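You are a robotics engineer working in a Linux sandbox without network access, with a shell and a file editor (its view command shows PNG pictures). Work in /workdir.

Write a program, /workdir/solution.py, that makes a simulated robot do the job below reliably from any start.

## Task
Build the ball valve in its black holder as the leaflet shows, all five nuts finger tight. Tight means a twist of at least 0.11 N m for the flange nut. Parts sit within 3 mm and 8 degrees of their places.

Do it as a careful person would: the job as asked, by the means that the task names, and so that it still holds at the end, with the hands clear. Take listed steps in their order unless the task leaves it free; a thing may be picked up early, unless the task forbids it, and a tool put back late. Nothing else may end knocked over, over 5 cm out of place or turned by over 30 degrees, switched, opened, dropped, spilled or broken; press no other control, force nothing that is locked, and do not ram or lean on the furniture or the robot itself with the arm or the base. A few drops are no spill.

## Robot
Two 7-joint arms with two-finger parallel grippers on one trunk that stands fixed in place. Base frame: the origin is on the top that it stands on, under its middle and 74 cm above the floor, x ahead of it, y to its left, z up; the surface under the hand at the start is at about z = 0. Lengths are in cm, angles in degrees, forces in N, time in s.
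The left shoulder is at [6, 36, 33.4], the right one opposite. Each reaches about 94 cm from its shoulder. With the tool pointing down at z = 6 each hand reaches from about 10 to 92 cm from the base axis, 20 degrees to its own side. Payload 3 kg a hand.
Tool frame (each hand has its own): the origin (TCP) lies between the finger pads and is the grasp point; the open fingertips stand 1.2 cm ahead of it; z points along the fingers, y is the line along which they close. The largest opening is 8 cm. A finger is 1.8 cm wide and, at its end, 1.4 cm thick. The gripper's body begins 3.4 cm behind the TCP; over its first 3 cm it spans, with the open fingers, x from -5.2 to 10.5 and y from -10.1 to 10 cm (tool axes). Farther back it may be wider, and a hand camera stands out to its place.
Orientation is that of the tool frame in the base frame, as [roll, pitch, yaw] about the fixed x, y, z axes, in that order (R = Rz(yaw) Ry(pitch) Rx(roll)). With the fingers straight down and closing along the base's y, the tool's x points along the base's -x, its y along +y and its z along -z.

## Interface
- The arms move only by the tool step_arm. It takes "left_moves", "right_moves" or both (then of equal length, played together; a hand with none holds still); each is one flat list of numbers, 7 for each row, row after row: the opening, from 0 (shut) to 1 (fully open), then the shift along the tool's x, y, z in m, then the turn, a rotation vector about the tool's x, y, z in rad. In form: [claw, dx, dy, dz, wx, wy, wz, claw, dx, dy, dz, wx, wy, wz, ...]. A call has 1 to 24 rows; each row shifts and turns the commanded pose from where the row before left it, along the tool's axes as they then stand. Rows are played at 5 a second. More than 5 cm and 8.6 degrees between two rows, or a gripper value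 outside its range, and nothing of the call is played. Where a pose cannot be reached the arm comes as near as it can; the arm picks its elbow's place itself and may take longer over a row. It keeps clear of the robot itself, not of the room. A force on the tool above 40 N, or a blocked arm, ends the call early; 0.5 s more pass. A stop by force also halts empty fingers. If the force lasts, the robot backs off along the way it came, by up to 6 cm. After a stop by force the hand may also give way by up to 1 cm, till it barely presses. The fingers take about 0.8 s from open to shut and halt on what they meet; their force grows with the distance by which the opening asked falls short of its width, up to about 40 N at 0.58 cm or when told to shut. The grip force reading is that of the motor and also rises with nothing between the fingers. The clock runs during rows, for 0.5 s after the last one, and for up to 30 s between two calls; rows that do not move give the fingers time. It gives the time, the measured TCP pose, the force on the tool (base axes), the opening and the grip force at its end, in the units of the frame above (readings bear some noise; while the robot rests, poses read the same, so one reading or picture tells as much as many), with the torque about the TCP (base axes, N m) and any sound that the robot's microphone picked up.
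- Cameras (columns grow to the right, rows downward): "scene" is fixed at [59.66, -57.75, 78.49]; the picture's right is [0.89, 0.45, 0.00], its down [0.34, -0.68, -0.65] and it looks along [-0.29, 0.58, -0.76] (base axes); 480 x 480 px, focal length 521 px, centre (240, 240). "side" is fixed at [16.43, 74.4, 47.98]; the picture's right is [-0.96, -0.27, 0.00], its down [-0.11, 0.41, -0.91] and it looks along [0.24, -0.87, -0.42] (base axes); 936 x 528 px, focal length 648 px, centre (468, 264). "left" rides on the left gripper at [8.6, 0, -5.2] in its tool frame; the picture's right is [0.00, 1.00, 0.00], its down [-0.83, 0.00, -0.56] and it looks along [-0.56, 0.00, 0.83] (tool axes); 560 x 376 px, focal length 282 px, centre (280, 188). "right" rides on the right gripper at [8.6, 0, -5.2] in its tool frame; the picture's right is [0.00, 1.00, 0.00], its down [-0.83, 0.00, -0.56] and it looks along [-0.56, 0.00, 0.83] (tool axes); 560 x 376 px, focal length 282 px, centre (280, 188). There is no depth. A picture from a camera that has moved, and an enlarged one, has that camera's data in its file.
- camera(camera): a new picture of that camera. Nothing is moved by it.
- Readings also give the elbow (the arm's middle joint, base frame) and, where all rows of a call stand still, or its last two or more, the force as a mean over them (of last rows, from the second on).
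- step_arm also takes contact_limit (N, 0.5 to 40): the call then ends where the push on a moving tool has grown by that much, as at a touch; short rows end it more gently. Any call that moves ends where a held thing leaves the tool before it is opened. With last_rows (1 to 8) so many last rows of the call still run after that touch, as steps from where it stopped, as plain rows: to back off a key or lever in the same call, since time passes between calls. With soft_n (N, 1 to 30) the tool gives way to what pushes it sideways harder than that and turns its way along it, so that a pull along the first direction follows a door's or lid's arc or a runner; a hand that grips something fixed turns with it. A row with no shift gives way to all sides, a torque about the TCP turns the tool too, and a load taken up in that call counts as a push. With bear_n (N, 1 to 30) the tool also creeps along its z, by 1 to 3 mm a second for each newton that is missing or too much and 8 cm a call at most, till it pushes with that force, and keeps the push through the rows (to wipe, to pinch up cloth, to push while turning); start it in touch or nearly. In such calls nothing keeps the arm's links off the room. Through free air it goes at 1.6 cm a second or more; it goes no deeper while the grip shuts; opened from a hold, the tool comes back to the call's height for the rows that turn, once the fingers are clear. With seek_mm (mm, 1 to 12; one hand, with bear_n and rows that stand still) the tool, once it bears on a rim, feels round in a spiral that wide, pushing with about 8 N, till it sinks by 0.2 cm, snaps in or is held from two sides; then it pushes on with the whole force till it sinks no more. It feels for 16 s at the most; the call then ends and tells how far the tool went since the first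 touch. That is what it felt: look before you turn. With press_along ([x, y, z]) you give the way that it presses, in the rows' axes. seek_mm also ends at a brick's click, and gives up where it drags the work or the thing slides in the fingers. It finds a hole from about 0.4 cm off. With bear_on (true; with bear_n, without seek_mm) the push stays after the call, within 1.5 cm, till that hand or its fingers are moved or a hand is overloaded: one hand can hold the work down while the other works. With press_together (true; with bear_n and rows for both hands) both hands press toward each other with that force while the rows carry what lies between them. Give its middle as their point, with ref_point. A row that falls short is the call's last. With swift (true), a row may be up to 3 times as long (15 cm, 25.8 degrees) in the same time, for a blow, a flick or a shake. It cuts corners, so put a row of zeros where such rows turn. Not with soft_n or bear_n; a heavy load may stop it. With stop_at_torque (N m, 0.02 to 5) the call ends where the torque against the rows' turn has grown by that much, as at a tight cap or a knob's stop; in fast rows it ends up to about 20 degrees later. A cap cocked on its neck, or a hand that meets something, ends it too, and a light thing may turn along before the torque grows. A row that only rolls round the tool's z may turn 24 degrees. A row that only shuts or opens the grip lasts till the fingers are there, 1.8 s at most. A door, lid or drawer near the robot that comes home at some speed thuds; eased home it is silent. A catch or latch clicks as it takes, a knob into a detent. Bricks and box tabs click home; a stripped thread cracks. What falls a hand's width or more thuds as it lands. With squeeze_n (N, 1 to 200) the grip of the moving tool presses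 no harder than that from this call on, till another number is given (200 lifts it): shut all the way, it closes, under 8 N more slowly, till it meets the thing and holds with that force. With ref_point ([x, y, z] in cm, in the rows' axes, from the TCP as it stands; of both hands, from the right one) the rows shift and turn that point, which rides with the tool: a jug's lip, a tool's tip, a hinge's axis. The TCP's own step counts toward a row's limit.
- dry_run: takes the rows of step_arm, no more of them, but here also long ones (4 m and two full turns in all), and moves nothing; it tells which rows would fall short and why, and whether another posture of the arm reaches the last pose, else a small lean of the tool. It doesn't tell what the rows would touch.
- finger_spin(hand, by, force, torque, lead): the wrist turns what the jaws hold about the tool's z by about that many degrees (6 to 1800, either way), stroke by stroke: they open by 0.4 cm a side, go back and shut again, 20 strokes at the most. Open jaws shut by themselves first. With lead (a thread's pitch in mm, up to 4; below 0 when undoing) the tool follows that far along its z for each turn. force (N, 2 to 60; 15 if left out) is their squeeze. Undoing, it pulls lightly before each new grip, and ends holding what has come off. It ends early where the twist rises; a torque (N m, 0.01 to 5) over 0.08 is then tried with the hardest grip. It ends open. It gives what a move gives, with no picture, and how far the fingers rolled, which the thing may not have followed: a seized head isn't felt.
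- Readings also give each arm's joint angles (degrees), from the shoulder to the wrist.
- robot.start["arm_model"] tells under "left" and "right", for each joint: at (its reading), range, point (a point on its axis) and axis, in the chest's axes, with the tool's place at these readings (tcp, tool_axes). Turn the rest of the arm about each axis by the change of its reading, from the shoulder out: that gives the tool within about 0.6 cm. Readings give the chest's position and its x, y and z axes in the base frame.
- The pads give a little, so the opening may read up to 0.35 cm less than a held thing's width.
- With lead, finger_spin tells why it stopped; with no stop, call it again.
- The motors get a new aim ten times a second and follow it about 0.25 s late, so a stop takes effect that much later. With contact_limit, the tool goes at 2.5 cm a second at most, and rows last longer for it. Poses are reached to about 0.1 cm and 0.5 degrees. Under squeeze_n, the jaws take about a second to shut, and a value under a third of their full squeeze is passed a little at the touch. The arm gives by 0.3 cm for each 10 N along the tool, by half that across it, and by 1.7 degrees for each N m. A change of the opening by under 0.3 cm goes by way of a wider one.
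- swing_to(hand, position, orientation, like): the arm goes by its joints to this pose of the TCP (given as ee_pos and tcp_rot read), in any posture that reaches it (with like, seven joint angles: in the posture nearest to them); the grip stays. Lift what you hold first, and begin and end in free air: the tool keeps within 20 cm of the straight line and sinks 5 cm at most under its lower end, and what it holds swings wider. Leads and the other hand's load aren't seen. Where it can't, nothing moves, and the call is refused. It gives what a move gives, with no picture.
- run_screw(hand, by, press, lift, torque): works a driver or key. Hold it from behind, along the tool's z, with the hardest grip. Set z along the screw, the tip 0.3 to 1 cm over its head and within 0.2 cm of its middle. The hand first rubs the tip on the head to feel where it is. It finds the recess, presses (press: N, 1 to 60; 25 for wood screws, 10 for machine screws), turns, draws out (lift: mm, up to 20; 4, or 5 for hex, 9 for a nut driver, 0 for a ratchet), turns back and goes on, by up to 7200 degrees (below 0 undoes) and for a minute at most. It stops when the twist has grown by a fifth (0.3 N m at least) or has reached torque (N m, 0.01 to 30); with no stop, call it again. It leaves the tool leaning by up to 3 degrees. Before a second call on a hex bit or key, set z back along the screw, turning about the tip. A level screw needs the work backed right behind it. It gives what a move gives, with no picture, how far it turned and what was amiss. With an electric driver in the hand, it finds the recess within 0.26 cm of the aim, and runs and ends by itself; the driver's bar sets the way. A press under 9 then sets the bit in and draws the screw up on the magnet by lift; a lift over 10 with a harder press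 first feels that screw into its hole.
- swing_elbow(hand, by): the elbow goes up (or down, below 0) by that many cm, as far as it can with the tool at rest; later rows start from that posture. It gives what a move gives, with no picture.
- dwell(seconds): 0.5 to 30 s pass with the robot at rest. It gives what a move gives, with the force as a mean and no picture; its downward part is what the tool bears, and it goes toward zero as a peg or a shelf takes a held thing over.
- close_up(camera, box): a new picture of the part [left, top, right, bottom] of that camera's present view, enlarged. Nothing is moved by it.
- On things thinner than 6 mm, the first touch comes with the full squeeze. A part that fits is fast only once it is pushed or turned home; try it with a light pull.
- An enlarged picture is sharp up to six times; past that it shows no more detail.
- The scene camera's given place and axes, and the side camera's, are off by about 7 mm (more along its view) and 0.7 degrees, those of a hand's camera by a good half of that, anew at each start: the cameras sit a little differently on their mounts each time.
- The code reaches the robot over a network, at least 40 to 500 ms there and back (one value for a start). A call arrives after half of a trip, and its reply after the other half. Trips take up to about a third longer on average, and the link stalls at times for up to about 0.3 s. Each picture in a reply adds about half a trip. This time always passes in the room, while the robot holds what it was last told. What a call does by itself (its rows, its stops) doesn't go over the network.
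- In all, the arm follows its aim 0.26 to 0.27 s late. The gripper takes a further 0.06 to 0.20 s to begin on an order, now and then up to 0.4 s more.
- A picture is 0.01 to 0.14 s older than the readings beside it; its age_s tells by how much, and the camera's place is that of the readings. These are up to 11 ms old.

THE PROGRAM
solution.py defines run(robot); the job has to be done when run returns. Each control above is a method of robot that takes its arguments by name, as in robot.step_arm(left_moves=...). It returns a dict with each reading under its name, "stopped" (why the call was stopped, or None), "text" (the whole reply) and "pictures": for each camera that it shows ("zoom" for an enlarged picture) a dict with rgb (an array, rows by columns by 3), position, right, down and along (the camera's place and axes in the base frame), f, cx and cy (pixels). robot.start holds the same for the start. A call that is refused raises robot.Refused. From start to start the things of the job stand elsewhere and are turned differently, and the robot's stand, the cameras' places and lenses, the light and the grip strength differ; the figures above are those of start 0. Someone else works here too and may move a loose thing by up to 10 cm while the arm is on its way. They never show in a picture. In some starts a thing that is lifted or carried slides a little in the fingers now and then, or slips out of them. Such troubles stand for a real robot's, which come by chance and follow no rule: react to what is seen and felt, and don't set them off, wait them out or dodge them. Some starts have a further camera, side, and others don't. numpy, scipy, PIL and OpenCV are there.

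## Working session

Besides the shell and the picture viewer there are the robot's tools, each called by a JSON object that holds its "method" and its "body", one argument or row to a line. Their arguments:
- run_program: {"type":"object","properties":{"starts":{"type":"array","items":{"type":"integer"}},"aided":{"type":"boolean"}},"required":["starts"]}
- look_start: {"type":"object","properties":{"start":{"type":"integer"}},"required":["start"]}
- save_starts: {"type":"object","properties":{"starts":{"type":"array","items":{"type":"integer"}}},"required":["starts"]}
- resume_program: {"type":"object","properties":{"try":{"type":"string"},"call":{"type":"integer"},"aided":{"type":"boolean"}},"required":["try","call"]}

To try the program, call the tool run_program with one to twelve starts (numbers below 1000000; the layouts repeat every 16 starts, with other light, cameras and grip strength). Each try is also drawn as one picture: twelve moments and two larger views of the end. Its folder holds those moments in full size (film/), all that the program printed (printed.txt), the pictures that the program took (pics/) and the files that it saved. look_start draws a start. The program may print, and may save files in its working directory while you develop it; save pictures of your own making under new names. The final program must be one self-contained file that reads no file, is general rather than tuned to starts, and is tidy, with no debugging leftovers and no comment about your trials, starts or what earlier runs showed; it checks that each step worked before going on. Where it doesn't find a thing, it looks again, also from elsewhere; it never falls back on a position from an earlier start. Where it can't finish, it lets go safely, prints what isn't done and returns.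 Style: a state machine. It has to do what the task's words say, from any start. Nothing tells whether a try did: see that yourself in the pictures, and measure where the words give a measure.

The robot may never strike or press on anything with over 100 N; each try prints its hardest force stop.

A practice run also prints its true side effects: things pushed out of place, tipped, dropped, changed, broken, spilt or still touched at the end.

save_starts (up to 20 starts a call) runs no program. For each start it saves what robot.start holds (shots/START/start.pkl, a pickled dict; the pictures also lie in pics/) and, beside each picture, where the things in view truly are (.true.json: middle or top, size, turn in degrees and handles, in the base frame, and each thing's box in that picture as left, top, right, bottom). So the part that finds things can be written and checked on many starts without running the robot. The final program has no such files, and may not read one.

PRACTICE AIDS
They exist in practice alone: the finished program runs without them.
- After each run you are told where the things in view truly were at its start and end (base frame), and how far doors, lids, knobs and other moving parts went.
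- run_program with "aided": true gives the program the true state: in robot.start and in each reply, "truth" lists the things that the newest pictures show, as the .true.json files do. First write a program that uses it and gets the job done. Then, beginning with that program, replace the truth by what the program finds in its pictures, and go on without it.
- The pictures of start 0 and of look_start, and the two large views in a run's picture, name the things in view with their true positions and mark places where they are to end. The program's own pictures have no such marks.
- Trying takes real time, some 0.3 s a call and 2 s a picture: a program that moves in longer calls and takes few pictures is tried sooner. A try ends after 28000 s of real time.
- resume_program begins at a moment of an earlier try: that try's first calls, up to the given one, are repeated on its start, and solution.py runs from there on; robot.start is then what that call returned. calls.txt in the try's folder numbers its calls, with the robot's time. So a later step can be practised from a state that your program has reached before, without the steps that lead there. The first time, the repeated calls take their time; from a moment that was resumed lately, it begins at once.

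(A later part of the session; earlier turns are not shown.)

{"method": "run_program", "body": {
  "starts": [80,83,84,88,89,92,94,91],
  "aided": true
}}

```text
start 80: the program ran to its end; ended at 2420 s after 1232 calls; force stops 1, the hardest at 40 N; side effects: none; picture: runs/030_start80/film.png
truly, at the start (base frame, cm): valve seat middle [29.5, 17.5, 2.7], turned -90.0 degrees; valve seat middle [29.5, 24.0, 2.7], turned -90.0 degrees; valve ball middle [22.2, 5.1, 5.8], turned 38.0 degrees; thrust washer middle [37.0, 17.5, 1.8], turned -90.0 degrees; bonnet gasket middle [41.9, 25.3, 1.5], turned -91.0 degrees; valve bonnet middle [9.1, -20.8, 1.6], turned -77.0 degrees; packing ring middle [45.0, 2.1, 0.4], turned -151.0 degrees; gland bush middle [16.8, -23.5, 0.6], turned -166.0 degrees; valve lever middle [36.1, -20.2, 1.6], turned -101.0 degrees; steel washer middle [43.5, 17.5, 1.7], turned -90.0 degrees; flange nut middle [18.3, -0.9, 0.6], turned -80.0 degrees; flange nut middle [35.0, -9.3, 0.6], turned 123.0 degrees; flange nut middle [62.0, -22.3, 0.6], turned -164.0 degrees; flange nut middle [44.1, -5.6, 0.6], turned -36.0 degrees; flange nut middle [39.2, -35.1, 1.4], turned -19.0 degrees; leaflet middle [62.1, 5.6, 13.3], turned -96.0 degrees
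truly, at the end (base frame, cm): 
],
       [-0.64,  0.  ,  0.77,  0.  ],
       [ 0.  ,  0.  ,  0.  ,  1.  ]]), array([[-0.  ,  1.  , -0.  ,  0.  ],
       [-0.77, -0.  , -0.64,  0.  ],
       [-0.64,  0.  ,  0.77,  0.  ],
       [ 0.  ,  0.  ,  0.  ,  1.  ]]), array([[ 0.38,  0.87,  0.32,  0.  ],
       [-0.66,  0.5 , -0.56,  0.  ],
       [-0.64,  0.  ,  0.77,  0.  ],
       [ 0.  ,  0.  ,  0.  ,  1.  ]]), array([[ 0.66,  0.5 ,  0.56,  0.  ],
       [-0.38,  0.87, -0.32,  0.  ],
       [-0.64,  0.  ,  0.77,  0.  ],
       [ 0.  ,  0.  ,  0.  ,  1.  ]]), array([[ 0.,  0.,  1.,  0.],
       [ 0.,  1.,  0.,  0.],
       [-1.,  0.,  0.,  0.],
       [ 0.,  0.,  0.,  1.]]), array([[ 0.  , -0.5 ,  0.87,  0.  ],
       [ 0.  ,  0.87,  0.5 ,  0.  ],
       [-1.  ,  0.  ,  0.  ,  0.  ],
       [ 0.  ,  0.  ,  0.  ,  1.  ]]), array([[ 0.  , -0.87,  0.5 ,  0.  ],
       [ 0.  ,  0.5 ,  0.87,  0.  ],
       [-1.  ,  0.  ,  0.  ,  0.  ],
       [ 0.  ,  0.  ,  0.  ,  1.  ]]), array([[ 0., -1.,  0.,  0.],
       [ 0.,  0.,  1.,  0.],
       [-1.,  0.,  0.,  0.],
       [ 0.,  0.,  0.,  1.]]), array([[-0.  , -0.87, -0.5 ,  0.  ],
       [ 0.  , -0.5 ,  0.87,  0.  ],
       [-1.  ,  0.  ,  0.  ,  0.  ],
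       [ 0.  ,  0.  ,  0.  ,  1.  ]]), array([[-0.  , -0.5 , -0.87,  0.  ],
       [ 0.  , -0.87,  0.5 ,  0.  ],
       [-1.  ,  0.  ,  0.  ,  0.  ],
       [ 0.  ,  0.  ,  0.  ,  1.  ]]), array([[-0., -0., -1.,  0.],
       [ 0., -1.,  0.,  0.],
       [-1.,  0.,  0.,  0.],
       [ 0.,  0.,  0.,  1.]]), array([[-0.  ,  0.5 , -0.87,  0.  ],
       [-0.  , -0.87, -0.5 ,  0.  ],
       [-1.  ,  0.  ,  0.  ,  0.  ],
       [ 0.  ,  0.  ,  0.  ,  1.  ]]), array([[-0.  ,  0.87, -0.5 ,  0.  ],
       [-0.  , -0.5 , -0.87,  0.  ],
       [-1.  ,  0.  ,  0.  ,  0.  ],
       [ 0.  ,  0.  ,  0.  ,  1.  ]]), array([[-0.,  1., -0.,  0.],
       [-0., -0., -1.,  0.],
       [-1.,  0.,  0.,  0.],
       [ 0.,  0.,  0.,  1.]]), array([[ 0.  ,  0.87,  0.5 ,  0.  ],
       [-0.  ,  0.5 , -0.87,  0.  ],
       [-1.  ,  0.  ,  0.  ,  0.  ],
       [ 0.  ,  0.  ,  0.  ,  1.  ]]), array([[ 0.  ,  0.5 ,  0.87,  0.  ],
       [-0.  ,  0.87, -0.5 ,  0.  ],
       [-1.  ,  0.  ,  0.  ,  0.  ],
       [ 0.  ,  0.  ,  0.  ,  1.  ]])], clarity=0.83, grain=0.07, focus=(0, 0, 0))
lever: it slipped out
nut: it cannot be reached
nut: it cannot be reached
nut: it cannot be reached
nut: it cannot be reached
nut: it cannot be reached
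nut: it cannot be reached
nut: it cannot be reached
nut: it cannot be reached
left: 0 sim 2420 cpu 936

start 83: the program ran to its end; ended at 2313 s after 1198 calls; force stops 0; side effects: none; picture: runs/030_start83/film.png
truly, at the start (base frame, cm): valve seat middle [24.5, 22.5, 2.7], turned -90.0 degrees; valve seat middle [24.5, 29.0, 2.7], turned -90.0 degrees; valve ball middle [17.5, 13.0, 5.8], turned -48.0 degrees; thrust washer middle [32.0, 22.5, 1.8], turned -90.0 degrees; bonnet gasket middle [33.5, 33.8, 1.7], turned -90.0 degrees; valve bonnet middle [20.7, -34.1, 2.2], turned -71.0 degrees; packing ring middle [30.3, -21.5, 1.2], turned -95.0 degrees; gland bush middle [35.2, -8.9, 1.4], turned 21.0 degrees; valve lever middle [36.1, -18.9, 1.7], turned -79.0 degrees; steel washer middle [38.8, 24.2, 0.9], turned -92.0 degrees; flange nut middle [8.0, 8.5, 0.6], turned -54.0 degrees; flange nut middle [45.7, -36.6, 0.6], turned -68.0 degrees; flange nut middle [17.7, -24.9, 0.8], turned -96.0 degrees; flange nut middle [50.3, -20.3, 0.6], turned -21.0 degrees; flange nut middle [29.0, -40.6, 0.6], turned -18.0 degrees; leaflet middle [58.1, 4.7, 13.3], turned -89.0 degrees
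truly, at the end (base frame, cm): valve seat middle [31.0, 8.0, 4.0], turned -90.0 degrees; valve seat middle [24.6, 31.8, 1.1], turned 90.0 degrees; valve ball middle [31.0, 6.0, 7.4], turned -89.0 degrees; thrust washer middle [30.9, 6.0, 6.0], turned 125.0 degrees; bonnet gasket middle [31.0, 6.1, 6.4], turned -89.0 degrees; valve bonnet middle [31.0, 6.1, 8.1], turned -89.0 degrees; packing ring middle [31.0, 6.0, 8.8], turned 59.0 degrees; gland bush middle [31.0, 6.0, 9.9], turned 41.0 degrees; valve lever middle [31.0, 1.1, 10.6], turned -89.0 degrees; steel washer middle [34.6, 13.5, 1.3], turned -87.0 degrees; flange nut middle [32.9, 2.5, 8.8], turned 120.0 degrees; flange nut middle [32.9, 9.5, 8.8], turned 61.0 degrees; flange nut middle [31.0, 6.0, 13.1], turned 58.0 degrees; flange nut middle [29.1, 2.5, 8.8], turned 0.0 degrees; flange nut middle [29.1, 9.5, 8.8], turned 1.0 degrees; ball valve housing middle [31.0, 6.0, 5.0], turned -90.0 degrees
seat: it slipped out
seat: it cannot be reached
seat: it cannot be reached
seat: it cannot be reached
seat: it cannot be reached
seat: it cannot be reached
seat: it cannot be reached
seat: it cannot be reached
ball: it slipped out
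thrust washer: it slipped out
gasket: it slipped out
nut: it slipped out
nut: it slipped out
nut: it slipped out
nut: it slipped out
packing ring: it slipped out
packing ring: it cannot be reached
packing ring: it cannot be reached
packing ring: it cannot be reached
steel washer: it cannot be reached
steel washer: it slipped out
steel washer: it cannot be reached
steel washer: it cannot be reached
steel washer: it cannot be reached
steel washer: it cannot be reached
steel washer: it cannot be reached
steel washer: it cannot be reached
left: 0 sim 2313 cpu 815

start 84: the program ran to its end; ended at 1598 s after 914 calls; force stops 0; side effects: none; picture: runs/030_start84/film.png
truly, at the start (base frame, cm): valve seat middle [29.5, 22.5, 2.7], turned -90.0 degrees; valve seat middle [29.5, 29.0, 2.7], turned -90.0 degrees; valve ball middle [41.1, 41.5, 6.6], turned 108.0 degrees; thrust washer middle [37.0, 22.5, 1.8], turned -90.0 degrees; bonnet gasket middle [40.1, 33.0, 1.8], turned -95.0 degrees; valve bonnet middle [42.9, -30.8, 2.4], turned 116.0 degrees; packing ring middle [48.9, 4.8, 0.4], turned 179.0 degrees; gland bush middle [22.0, -36.7, 0.6], turned 74.0 degrees; valve lever middle [40.3, -17.0, 1.3], turned -87.0 degrees; steel washer middle [43.5, 22.5, 1.7], turned -90.0 degrees; flange nut middle [23.4, 2.6, 0.6], turned 48.0 degrees; flange nut middle [21.6, -5.5, 0.6], turned 35.0 degrees; flange nut middle [28.8, -20.5, 1.4], turned 44.0 degrees; flange nut middle [46.0, -9.3, 1.4], turned -167.0 degrees; flange nut middle [11.7, -17.9, 0.6], turned -72.0 degrees; leaflet middle [63.5, 12.3, 13.3], turned -87.0 degrees
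truly, at the end (base frame, cm): valve seat middle [35.9, 7.9, 4.0], turned -90.0 degrees; valve seat middle [36.0, 4.1, 4.0], turned -90.0 degrees; valve ball middle [36.0, 6.0, 7.4], turned 90.0 degrees; thrust washer middle [36.0, 5.9, 6.1], turned -124.0 degrees; bonnet gasket middle [36.0, 6.0, 6.4], turned 91.0 degrees; valve bonnet middle [36.0, 6.0, 8.1], turned 91.0 degrees; packing ring middle [36.0, 6.0, 8.8], turned -176.0 degrees; gland bush middle [36.0, 5.9, 9.9], turned 21.0 degrees; valve lever middle [36.1, 1.0, 10.6], turned -90.0 degrees; steel washer middle [36.1, 5.9, 11.8], turned -129.0 degrees; flange nut middle [37.9, 9.5, 8.8], turned 60.0 degrees; flange nut middle [34.1, 2.5, 8.8], turned -60.0 degrees; flange nut middle [37.9, 2.5, 8.8], turned 1.0 degrees; flange nut middle [36.0, 5.9, 13.1], turned 179.0 degrees; flange nut middle [34.1, 9.5, 8.8], turned -60.0 degrees; ball valve housing middle [36.0, 6.0, 5.0], turned -90.0 degrees
ball: it slipped out
gasket: it slipped out
nut: it slipped out
nut: it cannot be reached
nut: it cannot be reached
nut: it slipped out
gland bush: it slipped out
lever: it slipped out
steel washer: it slipped out
left: 0 sim 1598 cpu 511

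start 88: the program ran to its end; ended at 2093 s after 1073 calls; force stops 0; side effects: none; picture: runs/030_start88/film.png
truly, at the start (base frame, cm): valve seat middle [29.5, 17.5, 2.7], turned -90.0 degrees; valve seat middle [29.5, 24.0, 2.7], turned -90.0 degrees; valve ball middle [15.3, 13.8, 5.8], turned -77.0 degrees; thrust washer middle [37.0, 17.5, 1.8], turned -90.0 degrees; bonnet gasket middle [40.1, 27.4, 1.8], turned -53.0 degrees; valve bonnet middle [7.6, -17.6, 1.6], turned -115.0 degrees; packing ring middle [53.7, -15.8, 0.4], turned -102.0 degrees; gland bush middle [40.5, -21.6, 1.4], turned 151.0 degrees; valve lever middle [34.2, -26.0, 1.3], turned -103.0 degrees; steel washer middle [42.0, 18.5, 0.9], turned -117.0 degrees; flange nut middle [44.3, 11.4, 0.6], turned 142.0 degrees; flange nut middle [32.7, -37.4, 1.4], turned -126.0 degrees; flange nut middle [16.6, -1.5, 0.6], turned -107.0 degrees; flange nut middle [28.7, -25.4, 1.4], turned -132.0 degrees; flange nut middle [34.3, -15.9, 1.4], turned 102.0 degrees; leaflet middle [60.2, 12.3, 13.3], turned -96.0 degrees
truly, at the end (base frame, cm): valve seat middle [35.9, 3.0, 4.0], turned -90.0 degrees; valve seat middle [36.0, -0.9, 4.0], turned -90.0 degrees; valve ball middle [36.0, 0.9, 7.4], turned -90.0 degrees; thrust washer middle [35.9, 1.0, 6.1], turned -128.0 degrees; bonnet gasket middle [36.0, 1.0, 6.4], turned -89.0 degrees; valve bonnet middle [36.0, 1.0, 8.1], turned -90.0 degrees; packing ring middle [36.0, 0.9, 8.9], turned -77.0 degrees; gland bush middle [36.7, -1.4, 8.9], turned -134.0 degrees; valve lever middle [36.0, -4.1, 10.5], turned -90.0 degrees; steel washer middle [36.0, 0.8, 11.8], turned -157.0 degrees; flange nut middle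 [39.2, -3.7, 2.0], turned 128.0 degrees; flange nut middle [34.1, -2.5, 8.8], turned -180.0 degrees; flange nut middle [16.0, -1.4, 0.6], turned -105.0 degrees; flange nut middle [37.9, -2.5, 8.8], turned -1.0 degrees; flange nut middle [34.1, 4.5, 8.8], turned -120.0 degrees; leaflet middle [60.2, 12.3, 13.3], turned -96.0 degrees
87, -0.32,  0.  ],
       [-0.66, -0.5 , -0.56,  0.  ],
       [-0.64,  0.  ,  0.77,  0.  ],
       [ 0.  ,  0.  ,  0.  ,  1.  ]]), array([[-0.  ,  1.  , -0.  ,  0.  ],
       [-0.77, -0.  , -0.64,  0.  ],
       [-0.64,  0.  ,  0.77,  0.  ],
       [ 0.  ,  0.  ,  0.  ,  1.  ]]), array([[ 0.38,  0.87,  0.32,  0.  ],
       [-0.66,  0.5 , -0.56,  0.  ],
       [-0.64,  0.  ,  0.77,  0.  ],
       [ 0.  ,  0.  ,  0.  ,  1.  ]]), array([[ 0.66,  0.5 ,  0.56,  0.  ],
       [-0.38,  0.87, -0.32,  0.  ],
       [-0.64,  0.  ,  0.77,  0.  ],
       [ 0.  ,  0.  ,  0.  ,  1.  ]]), array([[ 0.,  0.,  1.,  0.],
       [ 0.,  1.,  0.,  0.],
       [-1.,  0.,  0.,  0.],
       [ 0.,  0.,  0.,  1.]]), array([[ 0.  , -0.5 ,  0.87,  0.  ],
       [ 0.  ,  0.87,  0.5 ,  0.  ],
       [-1.  ,  0.  ,  0.  ,  0.  ],
       [ 0.  ,  0.  ,  0.  ,  1.  ]]), array([[ 0.  , -0.87,  0.5 ,  0.  ],
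       [ 0.  ,  0.5 ,  0.87,  0.  ],
       [-1.  ,  0.  ,  0.  ,  0.  ],
       [ 0.  ,  0.  ,  0.  ,  1.  ]]), array([[ 0., -1.,  0.,  0.],
       [ 0.,  0.,  1.,  0.],
       [-1.,  0.,  0.,  0.],
       [ 0.,  0.,  0.,  1.]]), array([[-0.  , -0.87, -0.5 ,  0.  ],
       [ 0.  , -0.5 ,  0.87,  0.  ],
       [-1.  ,  0.  ,  0.  ,  0.  ],
       [ 0.  ,  0.  ,  0.  ,  1.  ]]), array([[-0.  , -0.5 , -0.87,  0.  ],
       [ 0.  , -0.87,  0.5 ,  0.  ],
       [-1.  ,  0.  ,  0.  ,  0.  ],
       [ 0.  ,  0.  ,  0.  ,  1.  ]]), array([[-0., -0., -1.,  0.],
       [ 0., -1.,  0.,  0.],
       [-1.,  0.,  0.,  0.],
       [ 0.,  0.,  0.,  1.]]), array([[-0.  ,  0.5 , -0.87,  0.  ],
       [-0.  , -0.87, -0.5 ,  0.  ],
       [-1.  ,  0.  ,  0.  ,  0.  ],
       [ 0.  ,  0.  ,  0.  ,  1.  ]]), array([[-0.  ,  0.87, -0.5 ,  0.  ],
       [-0.  , -0.5 , -0.87,  0.  ],
       [-1.  ,  0.  ,  0.  ,  0.  ],
       [ 0.  ,  0.  ,  0.  ,  1.  ]]), array([[-0.,  1., -0.,  0.],
       [-0., -0., -1.,  0.],
       [-1.,  0.,  0.,  0.],
       [ 0.,  0.,  0.,  1.]]), array([[ 0.  ,  0.87,  0.5 ,  0.  ],
       [-0.  ,  0.5 , -0.87,  0.  ],
       [-1.  ,  0.  ,  0.  ,  0.  ],
       [ 0.  ,  0.  ,  0.  ,  1.  ]]), array([[ 0.  ,  0.5 ,  0.87,  0.  ],
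       [-0.  ,  0.87, -0.5 ,  0.  ],
       [-1.  ,  0.  ,  0.  ,  0.  ],
       [ 0.  ,  0.  ,  0.  ,  1.  ]])], clarity=0.83, grain=0.07, focus=(0, 0, 0))
lever: it slipped out
nut: the fingers met something
nut: it slipped out
nut: it cannot be reached
nut: it cannot be reached
nut: it cannot be reached
nut: it cannot be reached
left: 0 sim 2093 cpu 763

start 89: the program ran to its end; ended at 1990 s after 1094 calls; force stops 1, the hardest at 40 N; side effects: none; picture: runs/030_start89/film.png
truly, at the start (base frame, cm): valve seat middle [29.5, 22.5, 2.7], turned -90.0 degrees; valve seat middle [29.5, 29.0, 2.7], turned -90.0 degrees; valve ball middle [38.9, 41.8, 6.6], turned -168.0 degrees; thrust washer middle [37.0, 22.5, 1.8], turned -90.0 degrees; bonnet gasket middle [37.3, 32.2, 1.6], turned -85.0 degrees; valve bonnet middle [25.1, -4.9, 2.1], turned -94.0 degrees; packing ring middle [43.0, -40.9, 0.4], turned -114.0 degrees; gland bush middle [52.9, -18.7, 0.6], turned -26.0 degrees; valve lever middle [43.2, -22.1, 2.1], turned -93.0 degrees; steel washer middle [41.6, 22.8, 0.9], turned -92.0 degrees; flange nut middle [45.4, 6.1, 0.6], turned 90.0 degrees; flange nut middle [27.0, -40.2, 0.6], turned 67.0 degrees; flange nut middle [19.5, -17.0, 0.6], turned 15.0 degrees; flange nut middle [47.8, -2.5, 0.6], turned 116.0 degrees; flange nut middle [45.2, 2.3, 0.6], turned 155.0 degrees; leaflet middle [62.5, 6.8, 13.3], turned -88.0 degrees
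truly, at the end (base frame, cm): valve seat middle [36.0, 7.9, 4.0], turned -90.0 degrees; valve seat middle [36.0, 4.0, 4.0], turned -90.0 degrees; valve ball middle [36.0, 6.0, 7.4], turned 89.0 degrees; thrust washer middle [36.0, 6.0, 6.0], turned -79.0 degrees; bonnet gasket middle [36.0, 6.0, 6.4], turned -91.0 degrees; valve bonnet middle [36.0, 6.0, 8.1], turned -91.0 degrees; packing ring middle [36.0, 6.0, 8.8], turned -36.0 degrees; gland bush middle [36.0, 6.0, 9.9], turned 34.0 degrees; valve lever middle [36.0, 1.0, 10.6], turned -91.0 degrees; steel washer middle [36.1, 5.9, 11.8], turned -67.0 degrees; flange nut middle [37.9, 2.5, 8.8], turned 61.0 degrees; flange nut middle [34.1, 2.5, 8.8], turned 179.0 degrees; flange nut middle [37.9, 9.5, 8.8], turned -176.0 degrees; flange nut middle [31.5, -9.2, 1.4], turned -55.0 degrees; flange nut middle [34.1, 9.5, 8.8], turned -60.0 degrees; leaflet middle [62.5, 6.8, 13.3], turned -88.0 degrees
gasket: it slipped out
bonnet: it slipped out
nut: it slipped out
nut: it cannot be reached
nut: it cannot be reached
nut: it slipped out
nut: it cannot be reached
nut: it cannot be reached
nut: it slipped out
packing ring: it slipped out
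packing ring: it has moved
packing ring: it has moved
gland bush: it slipped out
lever: it slipped out
nut: it cannot be reached
nut: it had to be pushed clear
nut: it cannot be reached
nut: the fingers met something
nut: it had to be pushed clear
nut: it slipped out
left: 0 sim 1990 cpu 722

start 92: the program ran to its end; ended at 1881 s after 1011 calls; force stops 0; side effects: none; picture: runs/030_start92/film.png
truly, at the start (base frame, cm): valve seat middle [29.5, 22.5, 2.7], turned -90.0 degrees; valve seat middle [29.5, 29.0, 2.7], turned -90.0 degrees; valve ball middle [39.7, 40.9, 6.6], turned -100.0 degrees; thrust washer middle [37.0, 22.5, 1.8], turned -90.0 degrees; bonnet gasket middle [40.6, 32.7, 1.8], turned -86.0 degrees; valve bonnet middle [23.5, -1.6, 1.6], turned 105.0 degrees; packing ring middle [46.5, -7.8, 1.2], turned 119.0 degrees; gland bush middle [30.2, -33.1, 1.1], turned -90.0 degrees; valve lever middle [37.3, -17.5, 1.7], turned -92.0 degrees; steel washer middle [41.2, 24.7, 0.9], turned -80.0 degrees; flange nut middle [26.1, 13.7, 0.6], turned 40.0 degrees; flange nut middle [47.8, 6.0, 0.6], turned -74.0 degrees; flange nut middle [33.7, -26.3, 1.4], turned -83.0 degrees; flange nut middle [24.8, -25.3, 1.4], turned -47.0 degrees; flange nut middle [52.2, -19.9, 0.6], turned -175.0 degrees; leaflet middle [63.9, 4.2, 13.3], turned -91.0 degrees
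truly, at the end (base frame, cm): valve seat middle [35.9, 7.9, 4.0], turned -90.0 degrees; valve seat middle [36.0, 4.0, 4.0], turned -90.0 degrees; valve ball middle [35.9, 5.9, 7.4], turned -89.0 degrees; thrust washer middle [35.9, 6.0, 6.1], turned -58.0 degrees; bonnet gasket middle [35.9, 5.9, 6.4], turned -90.0 degrees; valve bonnet middle [35.9, 5.9, 8.1], turned 90.0 degrees; packing ring middle [35.9, 5.9, 8.8], turned 138.0 degrees; gland bush middle [35.9, 5.9, 9.9], turned -103.0 degrees; valve lever middle [36.0, 0.9, 10.6], turned -89.0 degrees; steel washer middle [35.9, 5.8, 11.8], turned -115.0 degrees; flange nut middle [37.9, 9.5, 8.8], turned -1.0 degrees; flange nut middle [35.9, 5.8, 13.1], turned -60.0 degrees; flange nut middle [34.1, 2.5, 8.8], turned -1.0 degrees; flange nut middle [37.9, 2.5, 8.8], turned -1.0 degrees; flange nut middle [34.1, 9.5, 8.8], turned -119.0 degrees; ball valve housing middle [36.0, 6.0, 5.0], turned -90.0 degrees
nut: it slipped out
nut: it slipped out
nut: it slipped out
nut: it has moved
nut: it slipped out
packing ring: it slipped out
packing ring: it jams
lever: it slipped out
left: 0 sim 1881 cpu 817

start 94: the program ran to its end; ended at 855 s after 431 calls; force stops 0; side effects: none; picture: runs/030_start94/film.png
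truly, at the start (base frame, cm): valve seat middle [29.5, 27.5, 2.7], turned -90.0 degrees; valve seat middle [29.5, 34.0, 2.7], turned -90.0 degrees; valve ball middle [35.7, 45.8, 6.6], turned 92.0 degrees; thrust washer middle [37.0, 27.5, 1.8], turned -90.0 degrees; bonnet gasket middle [37.9, 37.3, 1.6], turned -91.0 degrees; valve bonnet middle [20.6, 7.5, 1.6], turned 121.0 degrees; packing ring middle [27.1, -14.9, 1.2], turned 71.0 degrees; gland bush middle [33.5, -32.9, 0.6], turned -69.0 degrees; valve lever middle [33.4, -13.0, 1.3], turned -74.0 degrees; steel washer middle [41.5, 30.0, 0.9], turned -84.0 degrees; flange nut middle [46.6, 9.7, 0.6], turned -125.0 degrees; flange nut middle [56.6, -10.0, 0.6], turned 111.0 degrees; flange nut middle [47.6, -35.7, 0.6], turned -136.0 degrees; flange nut middle [35.8, -2.4, 1.4], turned 153.0 degrees; flange nut middle [48.7, -2.0, 0.8], turned -89.0 degrees; leaflet middle [62.6, 15.3, 13.3], turned -90.0 degrees
truly, at the end (base frame, cm): valve seat middle [36.0, 12.9, 4.0], turned -90.0 degrees; valve seat middle [36.0, 9.1, 4.0], turned -90.0 degrees; valve ball middle [55.6, 57.8, 1.2], turned -45.0 degrees; thrust washer middle [37.5, 27.4, 1.8], turned -118.0 degrees; bonnet gasket middle [33.1, 34.6, 1.6], turned -109.0 degrees; valve bonnet middle [20.6, 7.5, 1.6], turned 121.0 degrees; packing ring middle [27.1, -14.9, 1.2], turned 71.0 degrees; gland bush middle [33.5, -32.9, 0.6], turned -69.0 degrees; valve lever middle [33.4, -13.0, 1.3], turned -74.0 degrees; steel washer middle [41.5, 30.0, 0.9], turned -84.0 degrees; flange nut middle [46.6, 9.7, 0.6], turned -125.0 degrees; flange nut middle [56.6, -10.0, 0.6], turned 111.0 degrees; flange nut middle [47.6, -35.7, 0.6], turned -136.0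 degrees; flange nut middle [35.8, -2.4, 1.4], turned 153.0 degrees; flange nut middle [48.7, -2.0, 0.8], turned -89.0 degrees; ball valve housing middle [36.0, 11.0, 5.0], turned -90.0 degrees
seat: it slipped out
ball: it slipped out
ball: no ball is to be seen
left: 13 sim 854 cpu 324

start 91: the program ran to its end; ended at 3292 s after 1400 calls; force stops 2, the hardest at 40 N; side effects: bv packing on the floor; picture: runs/030_start91/film.png
truly, at the start (base frame, cm): valve seat middle [29.5, 22.5, 2.7], turned -90.0 degrees; valve seat middle [29.5, 29.0, 2.7], turned -90.0 degrees; valve ball middle [56.6, 31.8, 1.2], turned 83.0 degrees; thrust washer middle [37.0, 22.5, 1.8], turned -90.0 degrees; bonnet gasket middle [37.8, 35.7, 1.5], turned -94.0 degrees; valve bonnet middle [25.4, -11.7, 2.4], turned -35.0 degrees; packing ring middle [24.4, -3.1, 0.4], turned -80.0 degrees; gland bush middle [41.8, -8.3, 1.4], turned 149.0 degrees; valve lever middle [43.4, -23.0, 2.1], turned -94.0 degrees; steel washer middle [41.7, 26.7, 0.9], turned -95.0 degrees; flange nut middle [51.2, -28.5, 0.6], turned 58.0 degrees; flange nut middle [34.7, -19.5, 1.4], turned -98.0 degrees; flange nut middle [24.7, 12.0, 0.6], turned 175.0 degrees; flange nut middle [35.8, -28.2, 1.4], turned -22.0 degrees; flange nut middle [19.4, -26.6, 0.6], turned 115.0 degrees; leaflet middle [60.6, -3.2, 13.3], turned -93.0 degrees
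truly, at the end (base frame, cm): valve seat middle [36.0, 8.0, 4.0], turned -90.0 degrees; valve seat middle [36.0, 4.1, 4.0], turned -90.0 degrees; valve ball middle [36.1, 5.9, 7.4], turned -91.0 degrees; thrust washer middle [36.1, 5.9, 6.0], turned 65.0 degrees; bonnet gasket middle [36.0, 6.0, 6.4], turned -91.0 degrees; valve bonnet middle [36.1, 6.0, 8.1], turned -90.0 degrees; packing ring middle [-136.5, -34.5, -73.0], turned 164.0 degrees; gland bush middle [36.1, 6.0, 9.8], turned -171.0 degrees; valve lever middle [36.0, 1.0, 10.6], turned -91.0 degrees; steel washer middle [37.9, 7.8, 7.6], turned 94.0 degrees; flange nut middle [36.1, 5.9, 13.1], turned 120.0 degrees; flange nut middle [34.1, 9.5, 8.8], turned -121.0 degrees; flange nut middle [37.9, 9.5, 8.8], turned -120.0 degrees; flange nut middle [34.1, 2.5, 8.8], turned -60.0 degrees; flange nut middle [37.9, 2.5, 8.8], turned 60.0 degrees; ball valve housing middle [36.0, 6.0, 5.0], turned -90.0 degrees
ball: it slipped out
ball: it slipped out
thrust washer: it slipped out
thrust washer: the fingers met something
gasket: the fingers met something
gasket: it slipped out
gasket: it slipped out
nut: it slipped out
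nut: it cannot be reached
nut: it cannot be reached
nut: it slipped out
packing ring: it slipped out
packing ring: no packing ring is to be seen
lever: it slipped out
lever: it cannot be reached
lever: it cannot be reached
lever: it is not in its place
steel washer: it slipped out
steel washer: it cannot be reached
steel washer: it cannot be reached
steel washer: it cannot be reached
steel washer: it cannot be reached
steel washer: it cannot be reached
steel washer: it cannot be reached
steel washer: it cannot be reached
nut: it slipped out
left: 0 sim 3291 cpu 1135
```

```bash
cd /workdir; ls runs | tail -20; grep -n -A14 "Traceback" runs/030_start80/log.txt | head -60; wc -l src/*.py
```

```text
025_start63
026_start49
027_start49
028_start54
029_start65
029_start66
029_start69
029_start70
029_start71
029_start74
029_start77
029_start79
030_start80
030_start83
030_start84
030_start88
030_start89
030_start91
030_start92
030_start94
635:[892 1752s] Traceback (most recent call last):
636-  File "solution.py", line 2101, in advance
637-    state = state()
638-  File "solution.py", line 2135, in find
639-    self.spot = self.bench.find(self.kind, self.passed if others else [])
640-                ~~~~~~~~~~~~~~~^^^^^^^^^^^^^^^^^^^^^^^^^^^^^^^^^^^^^^^^^^
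641-  File "solution.py", line 1602, in find
642-    if self.examine(spot, kind):
643-       ~~~~~~~~~~~~^^^^^^^^^^^^
644-  File "solution.py", line 2685, in g
645-    pre=dict(self.__dict__); r=f(self,*a,**k); after(self,r,pre,*a,**k); return r
646-                               ~^^^^^^^^^^^^^
647-  File "solution.py", line 1545, in examine
648-    earlier, known = spot.guesses[kind]
649-                     ~~~~~~~~~~~~^^^^^^
--
1084:[980 1905s] Traceback (most recent call last):
1085-  File "solution.py", line 2101, in advance
1086-    state = state()
1087-  File "solution.py", line 2135, in find
1088-    self.spot = self.bench.find(self.kind, self.passed if others else [])
1089-                ~~~~~~~~~~~~~~~^^^^^^^^^^^^^^^^^^^^^^^^^^^^^^^^^^^^^^^^^^
1090-  File "solution.py", line 1602, in find
1091-    if self.examine(spot, kind):
1092-       ~~~~~~~~~~~~^^^^^^^^^^^^
1093-  File "solution.py", line 2685, in g
1094-    pre=dict(self.__dict__); r=f(self,*a,**k); after(self,r,pre,*a,**k); return r
1095-                               ~^^^^^^^^^^^^^
1096-  File "solution.py", line 1545, in examine
1097-    earlier, known = spot.guesses[kind]
1098-                     ~~~~~~~~~~~~^^^^^^
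--
1476:[980 1905s] Traceback (most recent call last):
1477-  File "solution.py", line 2101, in advance
1478-    state = state()
1479-  File "solution.py", line 2135, in find
1480-    self.spot = self.bench.find(self.kind, self.passed if others else [])
1481-                ~~~~~~~~~~~~~~~^^^^^^^^^^^^^^^^^^^^^^^^^^^^^^^^^^^^^^^^^^
1482-  File "solution.py", line 1602, in find
1483-    if self.examine(spot, kind):
1484-       ~~~~~~~~~~~~^^^^^^^^^^^^
1485-  File "solution.py", line 2685, in g
1486-    pre=dict(self.__dict__); r=f(self,*a,**k); after(self,r,pre,*a,**k); return r
1487-                               ~^^^^^^^^^^^^^
1488-  File "solution.py", line 1545, in examine
1489-    earlier, known = spot.guesses[kind]
1490-                     ~~~~~~~~~~~~^^^^^^
--
1868:[980 1905s] Traceback (most recent call last):
1869-  File "solution.py", line 2101, in advance
1870-    state = state()
1871-  File "solution.py", line 2135, in find
1872-    self.spot = self.bench.find(self.kind, self.passed if others else [])
1873-                ~~~~~~~~~~~~~~~^^^^^^^^^^^^^^^^^^^^^^^^^^^^^^^^^^^^^^^^^^
1874-  File "solution.py", line 1602, in find
1875-    if self.examine(spot, kind):
1876-       ~~~~~~~~~~~~^^^^^^^^^^^^
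1877-  File "solution.py", line 2685, in g
1878-    pre=dict(self.__dict__); r=f(self,*a,**k); after(self,r,pre,*a,**k); return r
1879-                               ~^^^^^^^^^^^^^
   104 src/a_head.py
   223 src/b_shapes.py
   154 src/c_parts.py
   233 src/d_vision.py
   269 src/e_finding.py
    64 src/f_kinematics.py
    58 src/g_terrain.py
   205 src/h_arm.py
   344 src/i_bench.py
   287 src/j_grips.py
    87 src/k_nuts.py
   582 src/l_job.py
  2610 total
```

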